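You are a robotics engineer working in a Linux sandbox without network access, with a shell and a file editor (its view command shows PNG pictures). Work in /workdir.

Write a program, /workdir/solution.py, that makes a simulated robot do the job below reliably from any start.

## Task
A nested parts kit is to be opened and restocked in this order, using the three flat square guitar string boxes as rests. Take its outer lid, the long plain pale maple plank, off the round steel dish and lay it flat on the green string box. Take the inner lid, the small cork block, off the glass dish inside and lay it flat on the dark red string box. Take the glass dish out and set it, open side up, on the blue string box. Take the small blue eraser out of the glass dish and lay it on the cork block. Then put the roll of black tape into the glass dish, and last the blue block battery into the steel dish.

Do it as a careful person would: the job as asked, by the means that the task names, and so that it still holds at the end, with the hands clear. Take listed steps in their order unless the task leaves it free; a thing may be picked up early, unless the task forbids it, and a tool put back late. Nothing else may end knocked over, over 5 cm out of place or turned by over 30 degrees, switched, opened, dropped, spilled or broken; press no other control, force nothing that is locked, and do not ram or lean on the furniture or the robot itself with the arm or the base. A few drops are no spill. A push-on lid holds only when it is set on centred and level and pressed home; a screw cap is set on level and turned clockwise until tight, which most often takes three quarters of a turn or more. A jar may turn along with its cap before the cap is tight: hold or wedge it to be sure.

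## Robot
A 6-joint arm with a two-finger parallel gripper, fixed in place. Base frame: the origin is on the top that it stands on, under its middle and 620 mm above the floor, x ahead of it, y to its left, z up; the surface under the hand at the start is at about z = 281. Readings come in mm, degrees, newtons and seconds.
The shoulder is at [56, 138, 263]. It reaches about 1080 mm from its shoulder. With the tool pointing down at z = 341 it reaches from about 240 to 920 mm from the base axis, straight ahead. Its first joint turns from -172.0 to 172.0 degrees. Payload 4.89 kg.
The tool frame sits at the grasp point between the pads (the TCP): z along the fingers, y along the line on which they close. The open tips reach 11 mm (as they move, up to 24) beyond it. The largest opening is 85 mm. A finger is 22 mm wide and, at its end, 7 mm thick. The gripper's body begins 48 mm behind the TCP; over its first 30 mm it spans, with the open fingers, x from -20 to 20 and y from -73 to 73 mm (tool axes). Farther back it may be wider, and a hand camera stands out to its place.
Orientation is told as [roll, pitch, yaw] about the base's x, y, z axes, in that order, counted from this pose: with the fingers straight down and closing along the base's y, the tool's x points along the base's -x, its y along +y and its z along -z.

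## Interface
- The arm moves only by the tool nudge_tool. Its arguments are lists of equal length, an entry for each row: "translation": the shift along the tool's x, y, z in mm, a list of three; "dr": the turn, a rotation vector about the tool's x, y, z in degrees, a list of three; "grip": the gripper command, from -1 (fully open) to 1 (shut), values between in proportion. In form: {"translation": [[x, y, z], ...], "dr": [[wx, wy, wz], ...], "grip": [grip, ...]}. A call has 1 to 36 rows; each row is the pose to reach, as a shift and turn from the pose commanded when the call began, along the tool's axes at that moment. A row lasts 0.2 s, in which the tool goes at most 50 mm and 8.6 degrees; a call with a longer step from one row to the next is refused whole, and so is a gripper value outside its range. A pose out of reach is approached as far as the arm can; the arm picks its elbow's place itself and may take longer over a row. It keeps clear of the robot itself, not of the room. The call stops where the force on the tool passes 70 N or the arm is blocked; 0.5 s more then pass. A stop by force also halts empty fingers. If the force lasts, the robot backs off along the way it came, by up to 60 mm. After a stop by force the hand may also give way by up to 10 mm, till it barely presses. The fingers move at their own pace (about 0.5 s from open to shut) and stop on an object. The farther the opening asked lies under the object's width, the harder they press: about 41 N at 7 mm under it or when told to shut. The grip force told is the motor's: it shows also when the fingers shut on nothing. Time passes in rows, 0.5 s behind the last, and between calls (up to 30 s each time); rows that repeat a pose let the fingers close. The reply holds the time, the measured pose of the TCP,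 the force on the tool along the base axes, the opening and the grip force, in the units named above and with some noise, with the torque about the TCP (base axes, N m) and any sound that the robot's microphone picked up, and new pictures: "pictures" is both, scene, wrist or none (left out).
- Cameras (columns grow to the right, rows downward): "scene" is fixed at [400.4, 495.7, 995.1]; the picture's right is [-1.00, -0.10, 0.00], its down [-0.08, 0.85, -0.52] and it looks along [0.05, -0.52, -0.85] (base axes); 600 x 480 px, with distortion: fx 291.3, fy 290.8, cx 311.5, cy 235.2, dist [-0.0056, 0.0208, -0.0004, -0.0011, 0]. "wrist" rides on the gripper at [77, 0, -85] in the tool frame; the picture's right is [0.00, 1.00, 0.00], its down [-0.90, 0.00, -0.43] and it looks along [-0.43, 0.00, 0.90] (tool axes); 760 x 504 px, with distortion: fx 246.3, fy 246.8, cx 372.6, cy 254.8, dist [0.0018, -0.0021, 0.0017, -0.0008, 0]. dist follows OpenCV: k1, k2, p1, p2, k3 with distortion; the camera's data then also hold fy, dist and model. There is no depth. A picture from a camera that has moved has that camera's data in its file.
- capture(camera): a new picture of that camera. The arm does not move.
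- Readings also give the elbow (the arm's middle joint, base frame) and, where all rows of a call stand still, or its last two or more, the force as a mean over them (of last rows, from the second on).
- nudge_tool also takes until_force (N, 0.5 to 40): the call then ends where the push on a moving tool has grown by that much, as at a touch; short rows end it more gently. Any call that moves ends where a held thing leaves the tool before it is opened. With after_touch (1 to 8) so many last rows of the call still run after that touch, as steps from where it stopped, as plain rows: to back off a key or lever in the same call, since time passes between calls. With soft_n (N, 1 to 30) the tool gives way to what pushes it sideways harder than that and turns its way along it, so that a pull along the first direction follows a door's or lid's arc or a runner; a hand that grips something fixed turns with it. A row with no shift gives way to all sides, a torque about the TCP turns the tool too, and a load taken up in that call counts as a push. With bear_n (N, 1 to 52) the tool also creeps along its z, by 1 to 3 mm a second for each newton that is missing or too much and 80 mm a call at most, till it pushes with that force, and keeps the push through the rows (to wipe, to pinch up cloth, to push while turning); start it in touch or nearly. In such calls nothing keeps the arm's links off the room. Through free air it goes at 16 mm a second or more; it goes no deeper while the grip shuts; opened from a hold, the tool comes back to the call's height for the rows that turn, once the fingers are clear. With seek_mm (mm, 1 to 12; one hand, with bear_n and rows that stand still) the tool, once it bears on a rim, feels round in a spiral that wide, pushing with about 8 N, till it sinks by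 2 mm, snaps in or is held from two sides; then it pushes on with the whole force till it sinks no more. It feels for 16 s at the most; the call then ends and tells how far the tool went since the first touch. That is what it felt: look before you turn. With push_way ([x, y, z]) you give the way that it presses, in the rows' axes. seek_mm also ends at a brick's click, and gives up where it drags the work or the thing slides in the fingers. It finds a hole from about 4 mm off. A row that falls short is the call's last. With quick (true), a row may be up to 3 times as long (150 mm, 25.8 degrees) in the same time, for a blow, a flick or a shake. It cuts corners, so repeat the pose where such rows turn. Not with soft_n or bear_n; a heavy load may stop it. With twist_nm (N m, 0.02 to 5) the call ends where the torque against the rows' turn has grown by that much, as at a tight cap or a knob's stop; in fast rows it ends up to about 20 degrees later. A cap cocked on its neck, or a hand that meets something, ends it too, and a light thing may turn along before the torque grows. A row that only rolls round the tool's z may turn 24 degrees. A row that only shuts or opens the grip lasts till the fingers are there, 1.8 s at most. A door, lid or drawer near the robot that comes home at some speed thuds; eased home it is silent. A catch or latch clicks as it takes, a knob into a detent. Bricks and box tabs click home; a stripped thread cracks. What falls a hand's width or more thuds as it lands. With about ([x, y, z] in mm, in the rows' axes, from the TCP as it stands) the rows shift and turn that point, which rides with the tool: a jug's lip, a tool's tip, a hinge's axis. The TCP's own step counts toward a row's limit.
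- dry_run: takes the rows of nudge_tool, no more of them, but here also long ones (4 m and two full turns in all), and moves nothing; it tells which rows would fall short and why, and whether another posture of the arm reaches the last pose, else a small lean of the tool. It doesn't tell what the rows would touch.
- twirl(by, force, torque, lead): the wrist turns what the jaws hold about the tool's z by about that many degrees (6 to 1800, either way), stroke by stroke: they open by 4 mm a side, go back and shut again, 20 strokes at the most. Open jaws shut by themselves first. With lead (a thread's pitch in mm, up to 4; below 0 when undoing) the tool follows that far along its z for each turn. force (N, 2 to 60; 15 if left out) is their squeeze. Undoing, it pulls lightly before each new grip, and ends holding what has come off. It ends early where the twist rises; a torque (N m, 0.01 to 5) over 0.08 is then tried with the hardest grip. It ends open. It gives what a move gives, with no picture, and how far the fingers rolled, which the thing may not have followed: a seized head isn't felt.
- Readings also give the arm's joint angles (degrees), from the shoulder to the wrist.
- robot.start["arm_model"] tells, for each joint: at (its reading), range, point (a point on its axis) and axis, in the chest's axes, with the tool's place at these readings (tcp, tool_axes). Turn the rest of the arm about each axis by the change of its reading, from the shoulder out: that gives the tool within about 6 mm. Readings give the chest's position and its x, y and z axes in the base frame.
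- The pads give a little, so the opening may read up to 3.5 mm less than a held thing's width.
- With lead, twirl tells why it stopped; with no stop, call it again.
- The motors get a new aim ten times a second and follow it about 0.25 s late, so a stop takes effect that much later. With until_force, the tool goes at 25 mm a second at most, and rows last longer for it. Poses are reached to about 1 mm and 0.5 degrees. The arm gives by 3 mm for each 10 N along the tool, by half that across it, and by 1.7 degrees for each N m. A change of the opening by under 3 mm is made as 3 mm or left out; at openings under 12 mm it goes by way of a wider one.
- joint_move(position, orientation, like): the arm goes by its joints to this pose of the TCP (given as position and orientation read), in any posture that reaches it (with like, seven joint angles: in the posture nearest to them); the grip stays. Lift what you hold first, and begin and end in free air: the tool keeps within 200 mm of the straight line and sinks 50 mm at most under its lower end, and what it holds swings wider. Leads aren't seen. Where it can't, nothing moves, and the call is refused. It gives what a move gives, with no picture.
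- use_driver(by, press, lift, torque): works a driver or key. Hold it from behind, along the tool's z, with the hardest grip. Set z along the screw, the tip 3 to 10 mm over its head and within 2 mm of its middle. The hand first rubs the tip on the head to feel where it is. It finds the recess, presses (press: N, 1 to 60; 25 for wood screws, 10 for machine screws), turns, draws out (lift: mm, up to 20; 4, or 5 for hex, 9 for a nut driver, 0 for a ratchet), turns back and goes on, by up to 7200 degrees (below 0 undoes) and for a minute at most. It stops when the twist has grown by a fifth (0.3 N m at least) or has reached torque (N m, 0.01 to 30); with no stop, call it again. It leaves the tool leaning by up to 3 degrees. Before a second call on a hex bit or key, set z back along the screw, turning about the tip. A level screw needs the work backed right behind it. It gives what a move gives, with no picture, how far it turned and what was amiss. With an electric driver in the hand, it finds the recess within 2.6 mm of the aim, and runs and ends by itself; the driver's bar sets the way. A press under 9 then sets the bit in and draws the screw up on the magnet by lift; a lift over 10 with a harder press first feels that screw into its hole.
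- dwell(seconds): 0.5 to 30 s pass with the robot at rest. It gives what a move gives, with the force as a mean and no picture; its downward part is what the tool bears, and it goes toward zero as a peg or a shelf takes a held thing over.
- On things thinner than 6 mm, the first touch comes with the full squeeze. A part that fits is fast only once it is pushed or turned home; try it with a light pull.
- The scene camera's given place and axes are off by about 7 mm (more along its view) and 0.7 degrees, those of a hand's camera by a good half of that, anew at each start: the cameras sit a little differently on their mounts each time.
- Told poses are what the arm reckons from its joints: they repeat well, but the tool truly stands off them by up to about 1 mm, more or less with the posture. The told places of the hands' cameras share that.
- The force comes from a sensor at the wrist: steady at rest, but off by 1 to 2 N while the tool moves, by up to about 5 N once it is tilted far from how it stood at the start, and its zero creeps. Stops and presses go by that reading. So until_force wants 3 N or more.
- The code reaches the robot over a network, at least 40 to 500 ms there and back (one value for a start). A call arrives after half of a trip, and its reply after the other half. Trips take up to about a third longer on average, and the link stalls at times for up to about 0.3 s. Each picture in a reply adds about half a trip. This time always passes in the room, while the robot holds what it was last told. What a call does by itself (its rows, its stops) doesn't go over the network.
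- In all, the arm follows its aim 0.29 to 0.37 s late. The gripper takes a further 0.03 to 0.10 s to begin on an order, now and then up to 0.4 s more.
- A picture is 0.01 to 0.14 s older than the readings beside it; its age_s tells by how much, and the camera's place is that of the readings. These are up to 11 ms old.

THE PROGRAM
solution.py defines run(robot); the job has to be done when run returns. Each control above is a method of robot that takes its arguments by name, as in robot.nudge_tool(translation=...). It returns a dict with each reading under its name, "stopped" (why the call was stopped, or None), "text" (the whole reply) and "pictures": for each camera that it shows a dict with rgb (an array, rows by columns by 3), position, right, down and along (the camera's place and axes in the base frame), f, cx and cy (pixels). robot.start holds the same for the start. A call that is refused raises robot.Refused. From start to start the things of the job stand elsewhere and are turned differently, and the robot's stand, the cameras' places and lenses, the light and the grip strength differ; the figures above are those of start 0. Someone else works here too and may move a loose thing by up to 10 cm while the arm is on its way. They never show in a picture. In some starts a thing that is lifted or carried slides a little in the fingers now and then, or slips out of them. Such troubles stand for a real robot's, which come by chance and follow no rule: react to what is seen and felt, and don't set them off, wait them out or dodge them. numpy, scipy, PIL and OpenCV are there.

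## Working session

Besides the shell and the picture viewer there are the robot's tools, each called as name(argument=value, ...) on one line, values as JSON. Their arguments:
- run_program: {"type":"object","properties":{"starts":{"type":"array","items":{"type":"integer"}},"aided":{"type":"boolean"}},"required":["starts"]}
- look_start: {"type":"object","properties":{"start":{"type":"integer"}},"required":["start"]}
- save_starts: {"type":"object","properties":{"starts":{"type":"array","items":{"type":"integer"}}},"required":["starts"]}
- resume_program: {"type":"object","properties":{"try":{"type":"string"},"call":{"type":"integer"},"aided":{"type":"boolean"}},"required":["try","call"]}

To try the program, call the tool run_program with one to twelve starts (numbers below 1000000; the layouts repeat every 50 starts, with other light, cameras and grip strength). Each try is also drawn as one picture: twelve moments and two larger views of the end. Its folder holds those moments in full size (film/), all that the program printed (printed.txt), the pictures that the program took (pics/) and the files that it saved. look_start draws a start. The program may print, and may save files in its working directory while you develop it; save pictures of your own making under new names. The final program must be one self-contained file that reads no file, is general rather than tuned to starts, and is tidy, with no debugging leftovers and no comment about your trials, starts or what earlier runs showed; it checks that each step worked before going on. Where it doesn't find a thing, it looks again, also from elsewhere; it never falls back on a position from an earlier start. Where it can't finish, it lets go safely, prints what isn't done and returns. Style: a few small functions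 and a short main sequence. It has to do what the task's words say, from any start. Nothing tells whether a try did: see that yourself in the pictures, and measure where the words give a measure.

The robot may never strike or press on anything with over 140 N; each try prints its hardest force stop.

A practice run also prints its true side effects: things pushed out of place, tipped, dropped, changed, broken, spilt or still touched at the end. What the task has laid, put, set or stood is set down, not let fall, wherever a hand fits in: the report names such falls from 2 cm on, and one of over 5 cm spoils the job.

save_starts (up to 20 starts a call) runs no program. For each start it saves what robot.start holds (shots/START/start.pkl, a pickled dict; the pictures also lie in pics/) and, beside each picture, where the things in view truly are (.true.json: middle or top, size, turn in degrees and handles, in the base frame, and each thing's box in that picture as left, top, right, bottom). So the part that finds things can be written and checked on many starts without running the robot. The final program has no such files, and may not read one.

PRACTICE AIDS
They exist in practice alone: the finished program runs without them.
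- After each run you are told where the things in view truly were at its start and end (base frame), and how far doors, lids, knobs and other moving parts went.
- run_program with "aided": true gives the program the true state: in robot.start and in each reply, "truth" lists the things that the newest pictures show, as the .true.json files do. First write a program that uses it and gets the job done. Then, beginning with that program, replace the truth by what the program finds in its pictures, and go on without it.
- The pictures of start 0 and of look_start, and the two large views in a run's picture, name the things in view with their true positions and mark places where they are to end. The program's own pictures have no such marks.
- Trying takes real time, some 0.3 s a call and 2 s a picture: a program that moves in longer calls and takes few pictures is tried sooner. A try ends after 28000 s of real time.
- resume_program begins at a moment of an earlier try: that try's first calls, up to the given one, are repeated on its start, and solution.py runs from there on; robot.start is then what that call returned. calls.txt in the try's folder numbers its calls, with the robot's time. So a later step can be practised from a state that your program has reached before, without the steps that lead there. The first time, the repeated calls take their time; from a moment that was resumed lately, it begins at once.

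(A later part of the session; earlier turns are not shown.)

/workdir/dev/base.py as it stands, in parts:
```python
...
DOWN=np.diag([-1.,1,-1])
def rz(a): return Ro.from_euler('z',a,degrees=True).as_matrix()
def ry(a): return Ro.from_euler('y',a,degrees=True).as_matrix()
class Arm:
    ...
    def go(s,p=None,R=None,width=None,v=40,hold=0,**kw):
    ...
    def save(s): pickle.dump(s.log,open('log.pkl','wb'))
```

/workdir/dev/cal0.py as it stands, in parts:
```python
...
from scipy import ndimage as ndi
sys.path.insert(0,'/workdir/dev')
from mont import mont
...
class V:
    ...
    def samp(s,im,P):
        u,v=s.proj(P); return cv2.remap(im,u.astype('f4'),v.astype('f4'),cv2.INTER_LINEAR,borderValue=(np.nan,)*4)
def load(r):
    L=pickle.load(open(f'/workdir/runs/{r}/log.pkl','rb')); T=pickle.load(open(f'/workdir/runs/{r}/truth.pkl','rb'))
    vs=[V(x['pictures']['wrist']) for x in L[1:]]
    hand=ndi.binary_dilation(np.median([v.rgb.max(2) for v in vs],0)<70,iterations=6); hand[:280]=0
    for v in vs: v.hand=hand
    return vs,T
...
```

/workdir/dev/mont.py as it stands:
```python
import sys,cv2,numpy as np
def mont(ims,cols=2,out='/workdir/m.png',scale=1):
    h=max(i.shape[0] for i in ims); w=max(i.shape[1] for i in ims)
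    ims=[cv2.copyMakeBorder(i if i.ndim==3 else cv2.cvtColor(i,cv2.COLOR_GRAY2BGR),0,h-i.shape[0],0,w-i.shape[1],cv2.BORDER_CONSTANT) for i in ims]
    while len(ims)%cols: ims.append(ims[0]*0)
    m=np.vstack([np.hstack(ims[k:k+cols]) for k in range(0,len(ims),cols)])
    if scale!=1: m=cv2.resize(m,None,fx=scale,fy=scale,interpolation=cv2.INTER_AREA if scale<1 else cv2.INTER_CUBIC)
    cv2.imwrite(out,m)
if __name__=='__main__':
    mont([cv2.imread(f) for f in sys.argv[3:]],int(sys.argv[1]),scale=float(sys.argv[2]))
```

View /workdir/m.png

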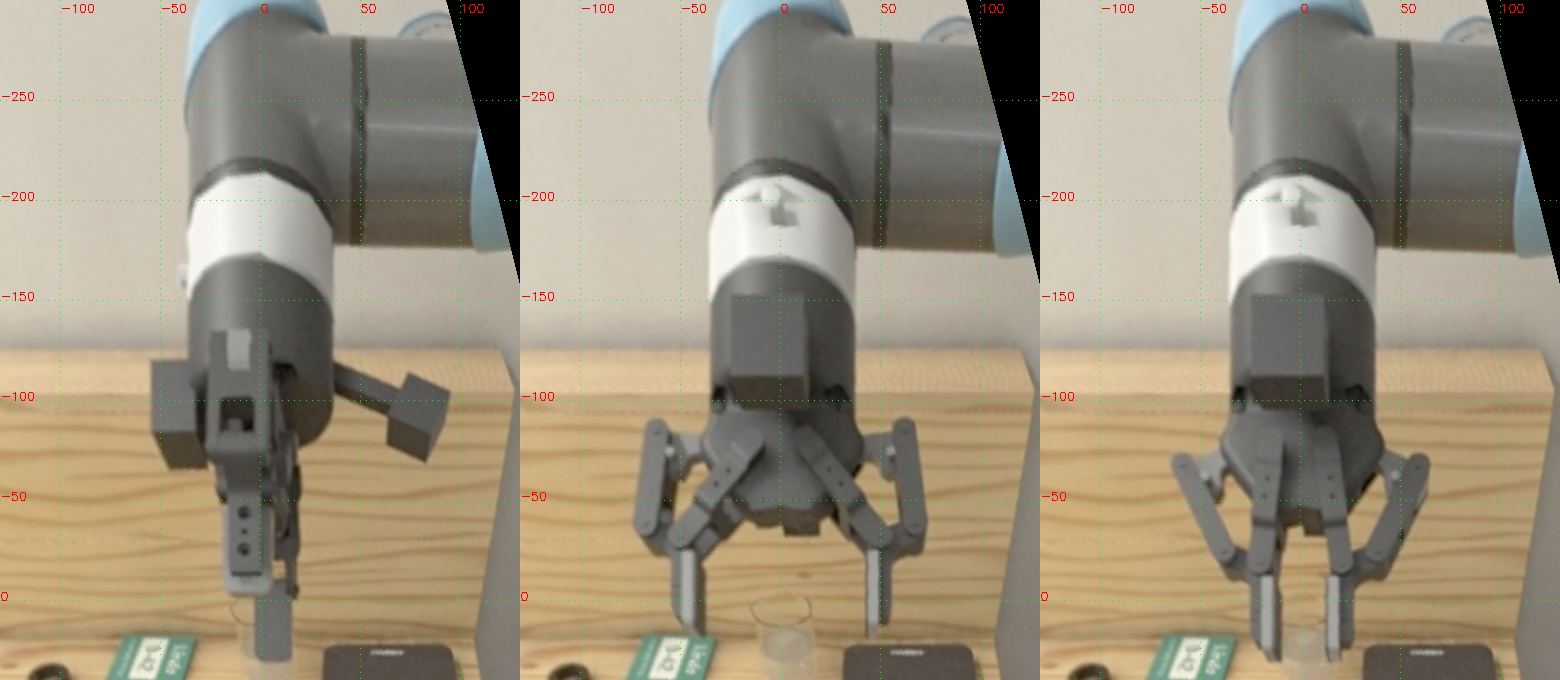

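```bash
cd /workdir; cat dev/base.py > solution.py; cat >> solution.py <<'E'
def run(robot):
    a=Arm(robot); T=a.truth
    c=np.array(T['maple blank']['centre']); c[2]=281
    b=np.degrees(np.arctan2(c[1],c[0]-60))
    for (u,v,h,yaw,tilt) in [(-140,40,300,0,0),(-140,-110,300,0,0),(-20,-120,280,0,0),(-30,-20,260,-65,0),(-30,20,260,65,0),(0,110,260,0,0),(130,60,220,0,15),(220,20,200,0,30),(220,-110,200,0,30),(200,-210,210,0,30),(110,-180,220,0,15),(20,-150,200,0,0)]:
        a.go(c+rz(b)@[u,v,h],rz(b+yaw)@ry(-tilt)@DOWN,hold=1,pictures='wrist')
    pickle.dump(T,open('truth.pkl','wb'))
    a.save()
E
```

```text
(no output)
```

run_program(starts=[0,7,8,18,26,31,34,35], aided=true)

```text
start 0: the program ran to its end; ended at 32 s after 12 calls; force stops 0; side effects: none; picture: runs/009_start0/film.png
truly, at the start (base frame, mm): maple blank middle [680.0, 200.0, 342.0], turned 180.0 degrees; green string box middle [630.0, -80.0, 286.0], turned -71.0 degrees; red string box middle [679.0, 380.0, 286.0], turned 57.0 degrees; glass dish middle [680.0, 200.0, 307.0], turned 180.0 degrees; blue string box middle [516.0, 406.0, 286.0], turned -61.0 degrees; black insulating tape middle [743.0, 39.0, 290.0], turned -18.0 degrees; block battery middle [946.0, 12.0, 305.0], turned 71.0 degrees; steel parts dish middle [680.0, 200.0, 302.0], turned 180.0 degrees; kitchen scale tare button middle [305.0, 86.0, 300.0], slid to -0.0 (shut 0.0, open 2.0); kitchen scale middle [360.0, 0.0, 290.0], turned 180.0 degrees; lab beaker middle [515.0, -70.0, 329.0], turned 180.0 degrees
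truly, at the end (base frame, mm): maple blank middle [680.0, 200.0, 342.0], turned 180.0 degrees; green string box middle [630.0, -80.0, 286.0], turned -71.0 degrees; red string box middle [679.0, 380.0, 286.0], turned 57.0 degrees; glass dish middle [680.0, 200.0, 307.0], turned 180.0 degrees; blue string box middle [516.0, 406.0, 286.0], turned -61.0 degrees; black insulating tape middle [743.0, 39.0, 290.0], turned -18.0 degrees; block battery middle [946.0, 12.0, 305.0], turned 71.0 degrees; steel parts dish middle [680.0, 200.0, 302.0], turned 180.0 degrees; spare control knob middle [920.0, 100.0, 288.0], turned 180.0 degrees; spare control knob middle [960.0, 88.0, 288.0], turned 180.0 degrees; lab beaker middle [515.0, -70.0, 329.0], turned 180.0 degrees; spare control knob middle [1000.0, 100.0, 288.0], turned 180.0 degrees; yellow polishing cloth middle [907.0, 297.0, 283.0], its own corners [[966.0, 387.0, 282.0], [815.0, 358.0, 283.0], [853.0, 210.0, 284.0], [999.0, 237.0, 283.0]], 97% lying open; felt wax dauber middle [1020.0, -80.0, 311.0], turned 180.0 degrees; spare machine head middle [1030.0, 214.0, 297.0], turned 120.0 degrees; red pliers middle [1100.0, 143.0, 285.0], turned 172.0 degrees
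truly, parts that move: kitchen scale tare button slides from 0 (shut) to 2 (open) mm: -0 at the start, -0 to -0 on the way, -0 at the end; white jig wire turns from -8 (shut) to 22 (open) degrees: 12 at the start, 12 to 12 on the way, 12 at the end; red pliers handle turns from 0 (shut) to 32 (open) degrees: -0 at the start, -0 to -0 on the way, -0 at the end

start 7: the program ran to its end; ended at 26 s after 12 calls; force stops 0; side effects: none; picture: runs/009_start7/film.png
truly, at the start (base frame, mm): maple blank middle [680.0, 200.0, 342.0], turned 180.0 degrees; green string box middle [716.0, 45.0, 286.0], turned -33.0 degrees; red string box middle [671.0, 373.0, 286.0], turned 94.0 degrees; glass dish middle [680.0, 200.0, 307.0], turned 180.0 degrees; blue string box middle [363.0, 285.0, 286.0], turned 177.0 degrees; black insulating tape middle [856.0, 11.0, 290.0], turned -77.0 degrees; block battery middle [926.0, 28.0, 305.0], turned 20.0 degrees; steel parts dish middle [680.0, 200.0, 302.0], turned 180.0 degrees; lab beaker middle [515.0, -70.0, 329.0], turned 180.0 degrees; kitchen scale middle [360.0, 0.0, 290.0], turned 180.0 degrees; kitchen scale tare button middle [305.0, 86.0, 300.0], slid to -0.0 (shut 0.0, open 2.0)
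truly, at the end (base frame, mm): maple blank middle [680.0, 200.0, 342.0], turned 180.0 degrees; green string box middle [716.0, 45.0, 286.0], turned -33.0 degrees; red string box middle [671.0, 373.0, 286.0], turned 94.0 degrees; glass dish middle [680.0, 200.0, 307.0], turned 180.0 degrees; blue string box middle [363.0, 285.0, 286.0], turned 177.0 degrees; black insulating tape middle [856.0, 11.0, 290.0], turned -77.0 degrees; block battery middle [926.0, 28.0, 305.0], turned 20.0 degrees; steel parts dish middle [680.0, 200.0, 302.0], turned 180.0 degrees; spare control knob middle [920.0, 100.0, 288.0], turned 180.0 degrees; spare control knob middle [960.0, 88.0, 288.0], turned 180.0 degrees; lab beaker middle [515.0, -70.0, 329.0], turned 180.0 degrees; spare control knob middle [1000.0, 100.0, 288.0], turned 180.0 degrees; yellow polishing cloth middle [907.0, 297.0, 283.0], its own corners [[967.0, 387.0, 282.0], [815.0, 357.0, 283.0], [853.0, 209.0, 284.0], [999.0, 237.0, 283.0]], 97% lying open; felt wax dauber middle [1020.0, -80.0, 311.0], turned 180.0 degrees; spare machine head middle [1030.0, 214.0, 297.0], turned 120.0 degrees; red pliers middle [1100.0, 142.0, 285.0], turned 172.0 degrees
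truly, parts that move: kitchen scale tare button slides from 0 (shut) to 2 (open) mm: -0 at the start, -0 to -0 on the way, -0 at the end; white jig wire turns from -8 (shut) to 22 (open) degrees: 12 at the start, 12 to 12 on the way, 12 at the end; red pliers handle turns from 0 (shut) to 32 (open) degrees: -0 at the start, -0 to -0 on the way, -0 at the end

start 8: the program ran to its end; ended at 32 s after 12 calls; force stops 0; side effects: none; picture: runs/009_start8/film.png
truly, at the start (base frame, mm): maple blank middle [250.0, -680.0, 342.0], turned 90.0 degrees; green string box middle [21.0, -641.0, 286.0], turned 66.0 degrees; red string box middle [439.0, -677.0, 286.0], turned 161.0 degrees; glass dish middle [250.0, -680.0, 307.0], turned 90.0 degrees; blue string box middle [289.0, -536.0, 286.0], turned -95.0 degrees; black insulating tape middle [-7.0, -914.0, 290.0], turned -134.0 degrees; block battery middle [116.0, -804.0, 305.0], turned -128.0 degrees; steel parts dish middle [250.0, -680.0, 302.0], turned 90.0 degrees; kitchen scale tare button middle [136.0, -305.0, 300.0], slid to -0.0 (shut 0.0, open 2.0); kitchen scale middle [50.0, -360.0, 290.0], turned 90.0 degrees; lab beaker middle [-20.0, -515.0, 329.0], turned 90.0 degrees
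truly, at the end (base frame, mm): maple blank middle [250.0, -680.0, 342.0], turned 90.0 degrees; green string box middle [21.0, -641.0, 286.0], turned 66.0 degrees; red string box middle [439.0, -677.0, 286.0], turned 161.0 degrees; glass dish middle [250.0, -680.0, 307.0], turned 90.0 degrees; blue string box middle [289.0, -536.0, 286.0], turned -95.0 degrees; black insulating tape middle [-7.0, -914.0, 290.0], turned -134.0 degrees; block battery middle [116.0, -804.0, 305.0], turned -128.0 degrees; steel parts dish middle [250.0, -680.0, 302.0], turned 90.0 degrees; spare control knob middle [150.0, -920.0, 288.0], turned 90.0 degrees; spare control knob middle [138.0, -960.0, 288.0], turned 90.0 degrees; spare control knob middle [150.0, -1000.0, 288.0], turned 90.0 degrees; yellow polishing cloth middle [347.0, -907.0, 283.0], its own corners [[437.0, -966.0, 282.0], [408.0, -814.0, 283.0], [260.0, -853.0, 284.0], [288.0, -999.0, 283.0]], 97% lying open; felt wax dauber middle [-30.0, -1020.0, 311.0], turned 90.0 degrees; spare machine head middle [264.0, -1030.0, 297.0], turned 30.0 degrees; red pliers middle [193.0, -1100.0, 285.0], turned 82.0 degrees; red pliers handle middle [209.0, -1095.0, 285.0], turned to -0.0 degrees (shut 0.0, open 32.0)
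truly, parts that move: kitchen scale tare button slides from 0 (shut) to 2 (open) mm: -0 at the start, -0 to -0 on the way, -0 at the end; white jig wire turns from -8 (shut) to 22 (open) degrees: 12 at the start, 12 to 12 on the way, 12 at the end; red pliers handle turns from 0 (shut) to 32 (open) degrees: -0 at the start, -0 to -0 on the way, -0 at the end

start 18: the program ran to its end; ended at 27 s after 12 calls; force stops 0; side effects: none; picture: runs/009_start18/film.png
truly, at the start (base frame, mm): maple blank middle [250.0, -680.0, 342.0], turned 90.0 degrees; green string box middle [22.0, -692.0, 286.0], turned 129.0 degrees; red string box middle [440.0, -583.0, 286.0], turned -79.0 degrees; glass dish middle [250.0, -680.0, 307.0], turned 90.0 degrees; blue string box middle [333.0, -395.0, 286.0], turned 5.0 degrees; black insulating tape middle [45.0, -1005.0, 290.0], turned -151.0 degrees; block battery middle [-4.0, -924.0, 305.0], turned 61.0 degrees; steel parts dish middle [250.0, -680.0, 302.0], turned 90.0 degrees; lab beaker middle [-20.0, -515.0, 329.0], turned 90.0 degrees; kitchen scale middle [50.0, -360.0, 290.0], turned 90.0 degrees; kitchen scale tare button middle [136.0, -305.0, 300.0], slid to -0.0 (shut 0.0, open 2.0)
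truly, at the end (base frame, mm): maple blank middle [250.0, -680.0, 342.0], turned 90.0 degrees; green string box middle [22.0, -692.0, 286.0], turned 129.0 degrees; red string box middle [440.0, -583.0, 286.0], turned -79.0 degrees; glass dish middle [250.0, -680.0, 307.0], turned 90.0 degrees; blue string box middle [333.0, -395.0, 286.0], turned 5.0 degrees; black insulating tape middle [45.0, -1005.0, 290.0], turned -151.0 degrees; block battery middle [-4.0, -924.0, 305.0], turned 61.0 degrees; steel parts dish middle [250.0, -680.0, 302.0], turned 90.0 degrees; spare control knob middle [150.0, -920.0, 288.0], turned 90.0 degrees; spare control knob middle [138.0, -960.0, 288.0], turned 90.0 degrees; lab beaker middle [-20.0, -515.0, 329.0], turned 90.0 degrees; spare control knob middle [150.0, -1000.0, 288.0], turned 90.0 degrees; yellow polishing cloth middle [347.0, -907.0, 283.0], its own corners [[437.0, -966.0, 282.0], [408.0, -814.0, 283.0], [260.0, -853.0, 284.0], [288.0, -999.0, 283.0]], 97% lying open; felt wax dauber middle [-30.0, -1020.0, 311.0], turned 90.0 degrees; spare machine head middle [264.0, -1030.0, 297.0], turned 30.0 degrees; red pliers middle [193.0, -1100.0, 285.0], turned 82.0 degrees
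truly, parts that move: kitchen scale tare button slides from 0 (shut) to 2 (open) mm: -0 at the start, -0 to -0 on the way, -0 at the end; white jig wire turns from -8 (shut) to 22 (open) degrees: 12 at the start, 12 to 12 on the way, 12 at the end; red pliers handle turns from 0 (shut) to 32 (open) degrees: -0 at the start, -0 to -0 on the way, -0 at the end

start 26: the program ran to its end; ended at 26 s after 12 calls; force stops 0; side effects: none; picture: runs/009_start26/film.png
truly, at the start (base frame, mm): maple blank middle [339.0, 622.0, 342.0], turned -135.0 degrees; green string box middle [635.0, 538.0, 286.0], turned 46.0 degrees; red string box middle [268.0, 780.0, 286.0], turned -80.0 degrees; glass dish middle [339.0, 622.0, 307.0], turned -135.0 degrees; blue string box middle [126.0, 687.0, 286.0], turned -7.0 degrees; black insulating tape middle [669.0, 686.0, 290.0], turned -125.0 degrees; block battery middle [580.0, 664.0, 305.0], turned 149.0 degrees; steel parts dish middle [339.0, 622.0, 302.0], turned -135.0 degrees; lab beaker middle [414.0, 315.0, 329.0], turned -135.0 degrees; kitchen scale middle [255.0, 255.0, 290.0], turned -135.0 degrees; kitchen scale tare button middle [155.0, 277.0, 300.0], slid to -0.0 (shut 0.0, open 2.0)
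truly, at the end (base frame, mm): maple blank middle [339.0, 622.0, 342.0], turned -135.0 degrees; green string box middle [635.0, 538.0, 286.0], turned 46.0 degrees; red string box middle [268.0, 780.0, 286.0], turned -80.0 degrees; glass dish middle [339.0, 622.0, 307.0], turned -135.0 degrees; blue string box middle [126.0, 687.0, 286.0], turned -7.0 degrees; black insulating tape middle [669.0, 686.0, 290.0], turned -125.0 degrees; block battery middle [580.0, 664.0, 305.0], turned 149.0 degrees; steel parts dish middle [339.0, 622.0, 302.0], turned -135.0 degrees; spare control knob middle [580.0, 721.0, 288.0], turned -135.0 degrees; spare control knob middle [616.0, 741.0, 288.0], turned -135.0 degrees; lab beaker middle [414.0, 315.0, 329.0], turned -135.0 degrees; spare control knob middle [636.0, 778.0, 288.0], turned -135.0 degrees; yellow polishing cloth middle [431.0, 851.0, 283.0], its own corners [[409.0, 957.0, 282.0], [323.0, 829.0, 283.0], [454.0, 751.0, 284.0], [538.0, 874.0, 283.0]], 97% lying open; felt wax dauber middle [778.0, 665.0, 311.0], turned -135.0 degrees; spare machine head middle [577.0, 880.0, 297.0], turned 165.0 degrees; red pliers middle [677.0, 879.0, 285.0], turned -143.0 degrees
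truly, parts that move: kitchen scale tare button slides from 0 (shut) to 2 (open) mm: -0 at the start, -0 to -0 on the way, -0 at the end; white jig wire turns from -8 (shut) to 22 (open) degrees: 12 at the start, 12 to 12 on the way, 12 at the end; red pliers handle turns from 0 (shut) to 32 (open) degrees: -0 at the start, -0 to -0 on the way, -0 at the end

start 31: the program ran to its end; ended at 28 s after 12 calls; force stops 0; side effects: none; picture: runs/009_start31/film.png
truly, at the start (base frame, mm): maple blank middle [680.0, 200.0, 342.0], turned 180.0 degrees; green string box middle [539.0, 72.0, 286.0], turned -86.0 degrees; red string box middle [721.0, 409.0, 286.0], turned -55.0 degrees; glass dish middle [680.0, 200.0, 307.0], turned 180.0 degrees; blue string box middle [488.0, 232.0, 286.0], turned -88.0 degrees; black insulating tape middle [886.0, 33.0, 290.0], turned -107.0 degrees; block battery middle [1101.0, -16.0, 305.0], turned 116.0 degrees; steel parts dish middle [680.0, 200.0, 302.0], turned 180.0 degrees; kitchen scale tare button middle [305.0, 86.0, 300.0], slid to -0.0 (shut 0.0, open 2.0); kitchen scale middle [360.0, 0.0, 290.0], turned 180.0 degrees; lab beaker middle [515.0, -70.0, 329.0], turned 180.0 degrees
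truly, at the end (base frame, mm): maple blank middle [680.0, 200.0, 342.0], turned 180.0 degrees; green string box middle [539.0, 72.0, 286.0], turned -86.0 degrees; red string box middle [721.0, 409.0, 286.0], turned -55.0 degrees; glass dish middle [680.0, 200.0, 307.0], turned 180.0 degrees; blue string box middle [488.0, 232.0, 286.0], turned -88.0 degrees; black insulating tape middle [886.0, 33.0, 290.0], turned -107.0 degrees; block battery middle [1101.0, -16.0, 305.0], turned 116.0 degrees; steel parts dish middle [680.0, 200.0, 302.0], turned 180.0 degrees; spare control knob middle [920.0, 100.0, 288.0], turned 180.0 degrees; spare control knob middle [960.0, 88.0, 288.0], turned 180.0 degrees; lab beaker middle [515.0, -70.0, 329.0], turned 180.0 degrees; spare control knob middle [1000.0, 100.0, 288.0], turned 180.0 degrees; yellow polishing cloth middle [907.0, 297.0, 283.0], its own corners [[967.0, 387.0, 282.0], [815.0, 357.0, 283.0], [853.0, 209.0, 284.0], [999.0, 237.0, 283.0]], 97% lying open; felt wax dauber middle [1020.0, -80.0, 311.0], turned 180.0 degrees; spare machine head middle [1030.0, 214.0, 297.0], turned 120.0 degrees; red pliers middle [1100.0, 142.0, 285.0], turned 172.0 degrees
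truly, parts that move: kitchen scale tare button slides from 0 (shut) to 2 (open) mm: -0 at the start, -0 to -0 on the way, -0 at the end; white jig wire turns from -8 (shut) to 22 (open) degrees: 12 at the start, 12 to 12 on the way, 12 at the end; red pliers handle turns from 0 (shut) to 32 (open) degrees: -0 at the start, -0 to -0 on the way, -0 at the end

start 34: the program ran to its end; ended at 26 s after 12 calls; force stops 0; side effects: none; picture: runs/009_start34/film.png
truly, at the start (base frame, mm): maple blank middle [680.0, 200.0, 342.0], turned 180.0 degrees; green string box middle [519.0, 58.0, 286.0], turned 93.0 degrees; red string box middle [731.0, 402.0, 286.0], turned 164.0 degrees; glass dish middle [680.0, 200.0, 307.0], turned 180.0 degrees; blue string box middle [605.0, 341.0, 286.0], turned 2.0 degrees; black insulating tape middle [943.0, 34.0, 290.0], turned -172.0 degrees; block battery middle [1098.0, 198.0, 305.0], turned -143.0 degrees; steel parts dish middle [680.0, 200.0, 302.0], turned 180.0 degrees; kitchen scale tare button middle [305.0, 86.0, 300.0], slid to -0.0 (shut 0.0, open 2.0); kitchen scale middle [360.0, 0.0, 290.0], turned 180.0 degrees
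truly, at the end (base frame, mm): maple blank middle [680.0, 200.0, 342.0], turned 180.0 degrees; green string box middle [519.0, 58.0, 286.0], turned 93.0 degrees; red string box middle [731.0, 402.0, 286.0], turned 164.0 degrees; glass dish middle [680.0, 200.0, 307.0], turned 180.0 degrees; blue string box middle [605.0, 341.0, 286.0], turned 2.0 degrees; black insulating tape middle [943.0, 34.0, 290.0], turned -172.0 degrees; block battery middle [1098.0, 198.0, 305.0], turned -143.0 degrees; steel parts dish middle [680.0, 200.0, 302.0], turned 180.0 degrees; spare control knob middle [920.0, 100.0, 288.0], turned 180.0 degrees; spare control knob middle [960.0, 88.0, 288.0], turned 180.0 degrees; lab beaker middle [515.0, -70.0, 329.0], turned 180.0 degrees; spare control knob middle [1000.0, 100.0, 288.0], turned 180.0 degrees; yellow polishing cloth middle [907.0, 297.0, 283.0], its own corners [[967.0, 387.0, 282.0], [815.0, 357.0, 283.0], [853.0, 209.0, 284.0], [999.0, 237.0, 283.0]], 97% lying open; felt wax dauber middle [1020.0, -80.0, 311.0], turned 180.0 degrees; spare machine head middle [1030.0, 214.0, 297.0], turned 120.0 degrees; red pliers middle [1100.0, 142.0, 285.0], turned 172.0 degrees
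truly, parts that move: kitchen scale tare button slides from 0 (shut) to 2 (open) mm: -0 at the start, -0 to -0 on the way, -0 at the end; white jig wire turns from -8 (shut) to 22 (open) degrees: 12 at the start, 12 to 12 on the way, 12 at the end; red pliers handle turns from 0 (shut) to 32 (open) degrees: -0 at the start, -0 to -0 on the way, -0 at the end

start 35: the program ran to its end; ended at 26 s after 12 calls; force stops 0; side effects: none; picture: runs/009_start35/film.png
truly, at the start (base frame, mm): maple blank middle [680.0, 150.0, 342.0], turned 180.0 degrees; green string box middle [737.0, -41.0, 286.0], turned 159.0 degrees; red string box middle [504.0, 359.0, 286.0], turned 179.0 degrees; glass dish middle [680.0, 150.0, 307.0], turned 180.0 degrees; blue string box middle [471.0, 150.0, 286.0], turned 31.0 degrees; black insulating tape middle [864.0, 78.0, 290.0], turned -17.0 degrees; block battery middle [1100.0, 159.0, 305.0], turned -98.0 degrees; steel parts dish middle [680.0, 150.0, 302.0], turned 180.0 degrees; lab beaker middle [515.0, -120.0, 329.0], turned 180.0 degrees; kitchen scale middle [360.0, -50.0, 290.0], turned 180.0 degrees; kitchen scale tare button middle [305.0, 36.0, 300.0], slid to -0.0 (shut 0.0, open 2.0)
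truly, at the end (base frame, mm): maple blank middle [680.0, 150.0, 342.0], turned 180.0 degrees; green string box middle [737.0, -41.0, 286.0], turned 159.0 degrees; red string box middle [504.0, 359.0, 286.0], turned 179.0 degrees; glass dish middle [680.0, 150.0, 307.0], turned 180.0 degrees; blue string box middle [471.0, 150.0, 286.0], turned 31.0 degrees; black insulating tape middle [864.0, 78.0, 290.0], turned -17.0 degrees; block battery middle [1100.0, 159.0, 305.0], turned -98.0 degrees; steel parts dish middle [680.0, 150.0, 302.0], turned 180.0 degrees; spare control knob middle [920.0, 50.0, 288.0], turned 180.0 degrees; spare control knob middle [960.0, 38.0, 288.0], turned 180.0 degrees; lab beaker middle [515.0, -120.0, 329.0], turned 180.0 degrees; spare control knob middle [1000.0, 50.0, 288.0], turned 180.0 degrees; yellow polishing cloth middle [907.0, 247.0, 283.0], its own corners [[966.0, 337.0, 282.0], [815.0, 307.0, 283.0], [853.0, 159.0, 284.0], [999.0, 187.0, 283.0]], 97% lying open; felt wax dauber middle [1020.0, -130.0, 311.0], turned 180.0 degrees; spare machine head middle [1030.0, 164.0, 297.0], turned 120.0 degrees; red pliers middle [1100.0, 92.0, 285.0], turned 172.0 degrees
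truly, parts that move: kitchen scale tare button slides from 0 (shut) to 2 (open) mm: -0 at the start, -0 to -0 on the way, -0 at the end; white jig wire turns from -8 (shut) to 22 (open) degrees: 12 at the start, 12 to 12 on the way, 12 at the end; red pliers handle turns from 0 (shut) to 32 (open) degrees: -0 at the start, -0 to -0 on the way, -0 at the end
```

```bash
cd /workdir; cat > dev/colstat.py <<'E'
import sys; sys.path.insert(0,'/workdir/dev')
from cal0 import *
import glob,os
cols={'maple blank':(0,200,255),'green string box':(0,160,0),'red string box':(0,0,255),'blue string box':(255,0,0),'black insulating tape':(0,0,0),'block battery':(255,0,255),'steel parts dish':(150,150,150),'yellow polishing cloth':(0,255,255),'wood':(30,80,140),'cork':(0,120,120),'eraser':(255,255,0)}
A=np.full((800,800,3),255,'u1'); Bm=A.copy()
def plot(c,n):
    c=c[np.isfinite(c).all(1)]; c=np.log(np.maximum(c,1e-2)); a=c[:,1]-c[:,0]; b=c[:,2]-c[:,0]
    for x,y in zip(a,b):
        cv2.circle(A,(int(300+x*250),int(650-y*200)),1,cols[n],-1); cv2.circle(Bm,(int(400+x*1500),int(500-y*600)),1,cols[n],-1)
rng=np.random.default_rng(0)
def pts(t,n,N):
    s=np.array(t.get('size',[100,100,2])); R=Ro.from_euler('z',t.get('yaw',0),degrees=True).as_matrix(); u=rng.uniform(-.4,.4,(N,3))*s; u[:,2]=s[2]/2
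    th=rng.uniform(0,6.28,N)
    if 'tape' in n: u[:,0]=21*np.cos(th);u[:,1]=21*np.sin(th)
    if 'steel' in n: u[:,0]=rng.uniform(-20,20,N); u[:,1]=rng.choice([-62,62],N)
    if 'batt' in n: u[:,2]=rng.uniform(-20,24,N)
    return u@R.T+t['centre']
def wood(rgb):
    c=rgb[:290:3,::3].reshape(-1,3).astype('f4'); k=(c[:,0]>c[:,1])&(c[:,1]>1.15*c[:,2])&(c[:,0]>60); return np.median(c[k],0)
for d in sorted(glob.glob('/workdir/runs/00[69]_*')):
    vs,T=load(os.path.basename(d)); W=np.array([wood(v.rgb) for v in vs]); print(d[-11:],W.mean(0),W[:,0].min(),W[:,0].max(),np.log(W[:,1:]/W[:,:1]).std(0))
    c=np.array(T['maple blank']['centre']); R=Ro.from_euler('z',T['maple blank']['yaw'],degrees=True).as_matrix()
    T['wood']={'centre':c+R@[-30,140,-61],'size':[150,40,0],'yaw':T['maple blank']['yaw']}
    for v,w in zip(vs,W):
        im=np.where(v.hand[...,None],np.nan,cv2.GaussianBlur(v.rgb.astype('f4'),(0,0),.8)/w).astype('f4')
        for n in cols:
            if n in T: plot(v.samp(im,pts(T[n],n,12)[None])[0],n)
for r in ('003','004','005'):
  for x in pickle.load(open(f'/workdir/runs/{r}_start0/log.pkl','rb'))[-6:]:
    if 'wrist' not in x['pictures']: continue
    v=V(x['pictures']['wrist']); im=(cv2.GaussianBlur(v.rgb.astype('f4'),(0,0),.8)/wood(v.rgb)).astype('f4'); im[290:]=np.nan
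    for t in x['truth']:
        for n in ('cork','eraser'):
            if n in t['name'] and r!='003': plot(v.samp(im,pts(t,n,40)[None])[0],n)
for k in np.arange(-2,3.1,.5):
    cv2.putText(A,str(k),(int(300+k*250),790),0,.4,0); cv2.putText(A,str(k),(0,int(650-k*200)),0,.4,0)
for k in np.arange(-8,9)/10:
    cv2.putText(Bm,str(k),(int(400+k*1500),790),0,.4,0); cv2.putText(Bm,str(k),(0,int(500-k*600)),0,.4,0)
mont([A,Bm])
E
python3 dev/colstat.py
```

```text
/006_start1 [169.89 133.56  80.33] 155.0 191.0 [0.02 0.04]
006_start20 [191.56 154.78  99.44] 175.0 206.0 [0.02 0.03]
006_start25 [162.11 133.56  91.33] 144.0 178.0 [0.02 0.03]
006_start29 [176.89 140.    89.33] 155.0 195.0 [0.02 0.03]
/009_start0 [180.42 137.08  83.58] 158.0 209.0 [0.02 0.03]
009_start18 [169.08 132.33  87.83] 140.0 195.0 [0.02 0.03]
009_start26 [150.08 118.33  74.25] 130.0 165.0 [0.02 0.03]
009_start31 [200.58 146.    89.25] 171.0 250.0 [0.02 0.04]
009_start34 [185.33 143.5   93.33] 147.0 218.0 [0.02 0.03]
009_start35 [222.58 155.83  87.08] 205.0 253.0 [0.02 0.04]
/009_start7 [196.58 156.25 100.58] 177.0 228.0 [0.02 0.03]
/009_start8 [160.83 129.25  78.83] 142.0 188.0 [0.02 0.03]
```

View /workdir/m.png

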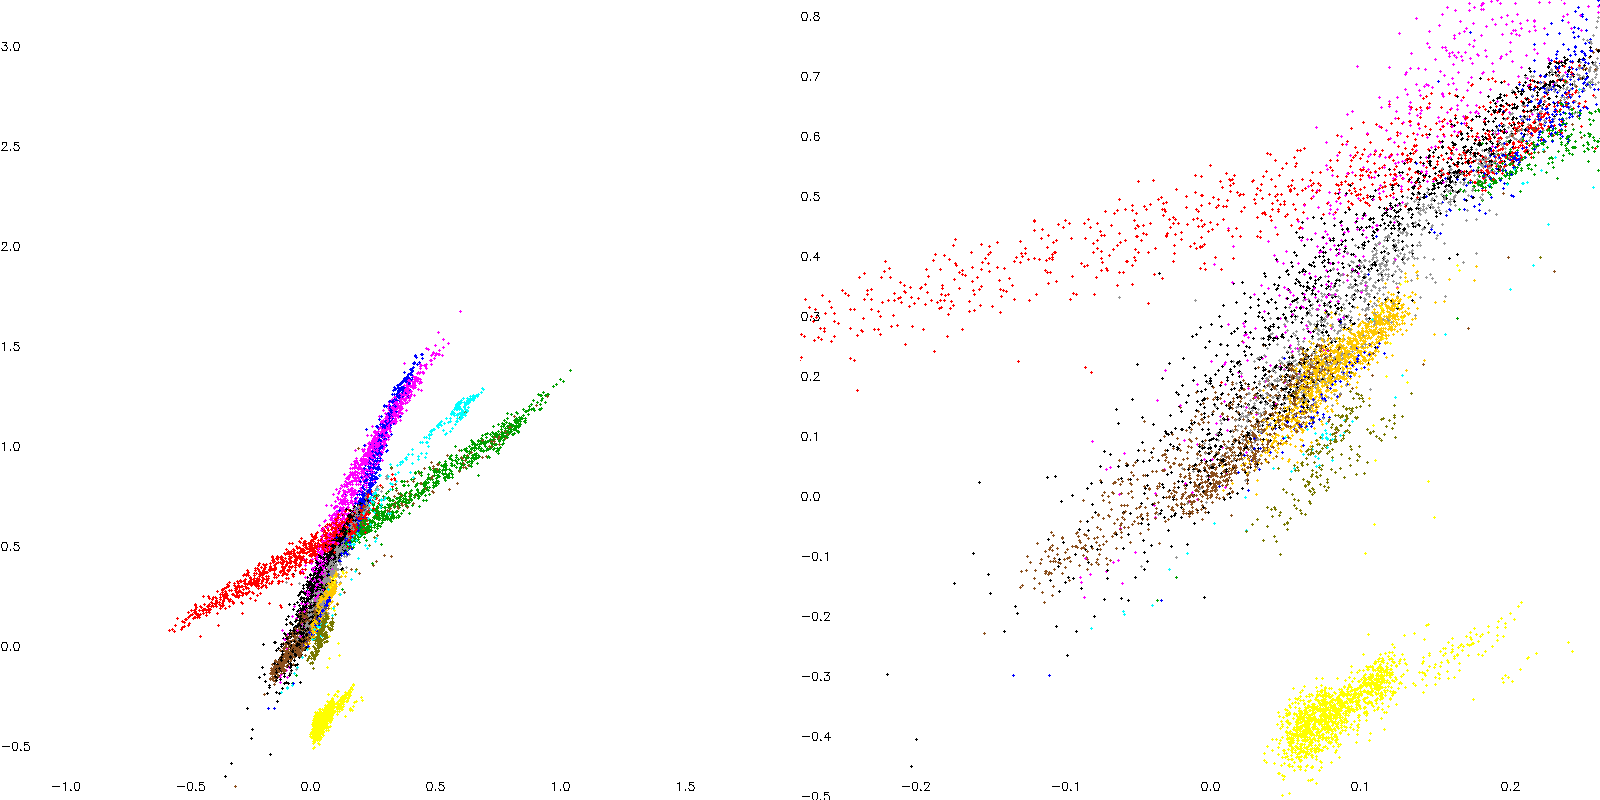

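```bash
cd /workdir; cat > dev/t1.py <<'E'
import sys; sys.path.insert(0,'/workdir/dev')
from cal0 import *
def wood(rgb):
    c=rgb[:290:3,::3].reshape(-1,3).astype('f4'); k=(c[:,0]>c[:,1])&(c[:,1]>1.15*c[:,2])&(c[:,0]>60); return np.median(c[k],0)
ims=[]
for r,k in (('009_start35',3),('009_start26',6),('009_start31',12),('005_start0',-1)):
    rgb=pickle.load(open(f'/workdir/runs/{r}/log.pkl','rb'))[k]['pictures']['wrist']['rgb']
    c=np.log((cv2.GaussianBlur(rgb.astype('f4'),(0,0),1)+6)/(wood(rgb)+6)); a=c[...,1]-c[...,0]; b=c[...,2]-c[...,0]; t=a-.36*b
    s=np.s_[:360,130:650]
    ims+= [rgb[:,:,::-1][s],np.clip(128+t*1500,0,255).astype('u1')[s],np.clip(80+b*300,0,255).astype('u1')[s]]
mont(ims,3)
E
python3 dev/t1.py
```

```text
(no output)
```

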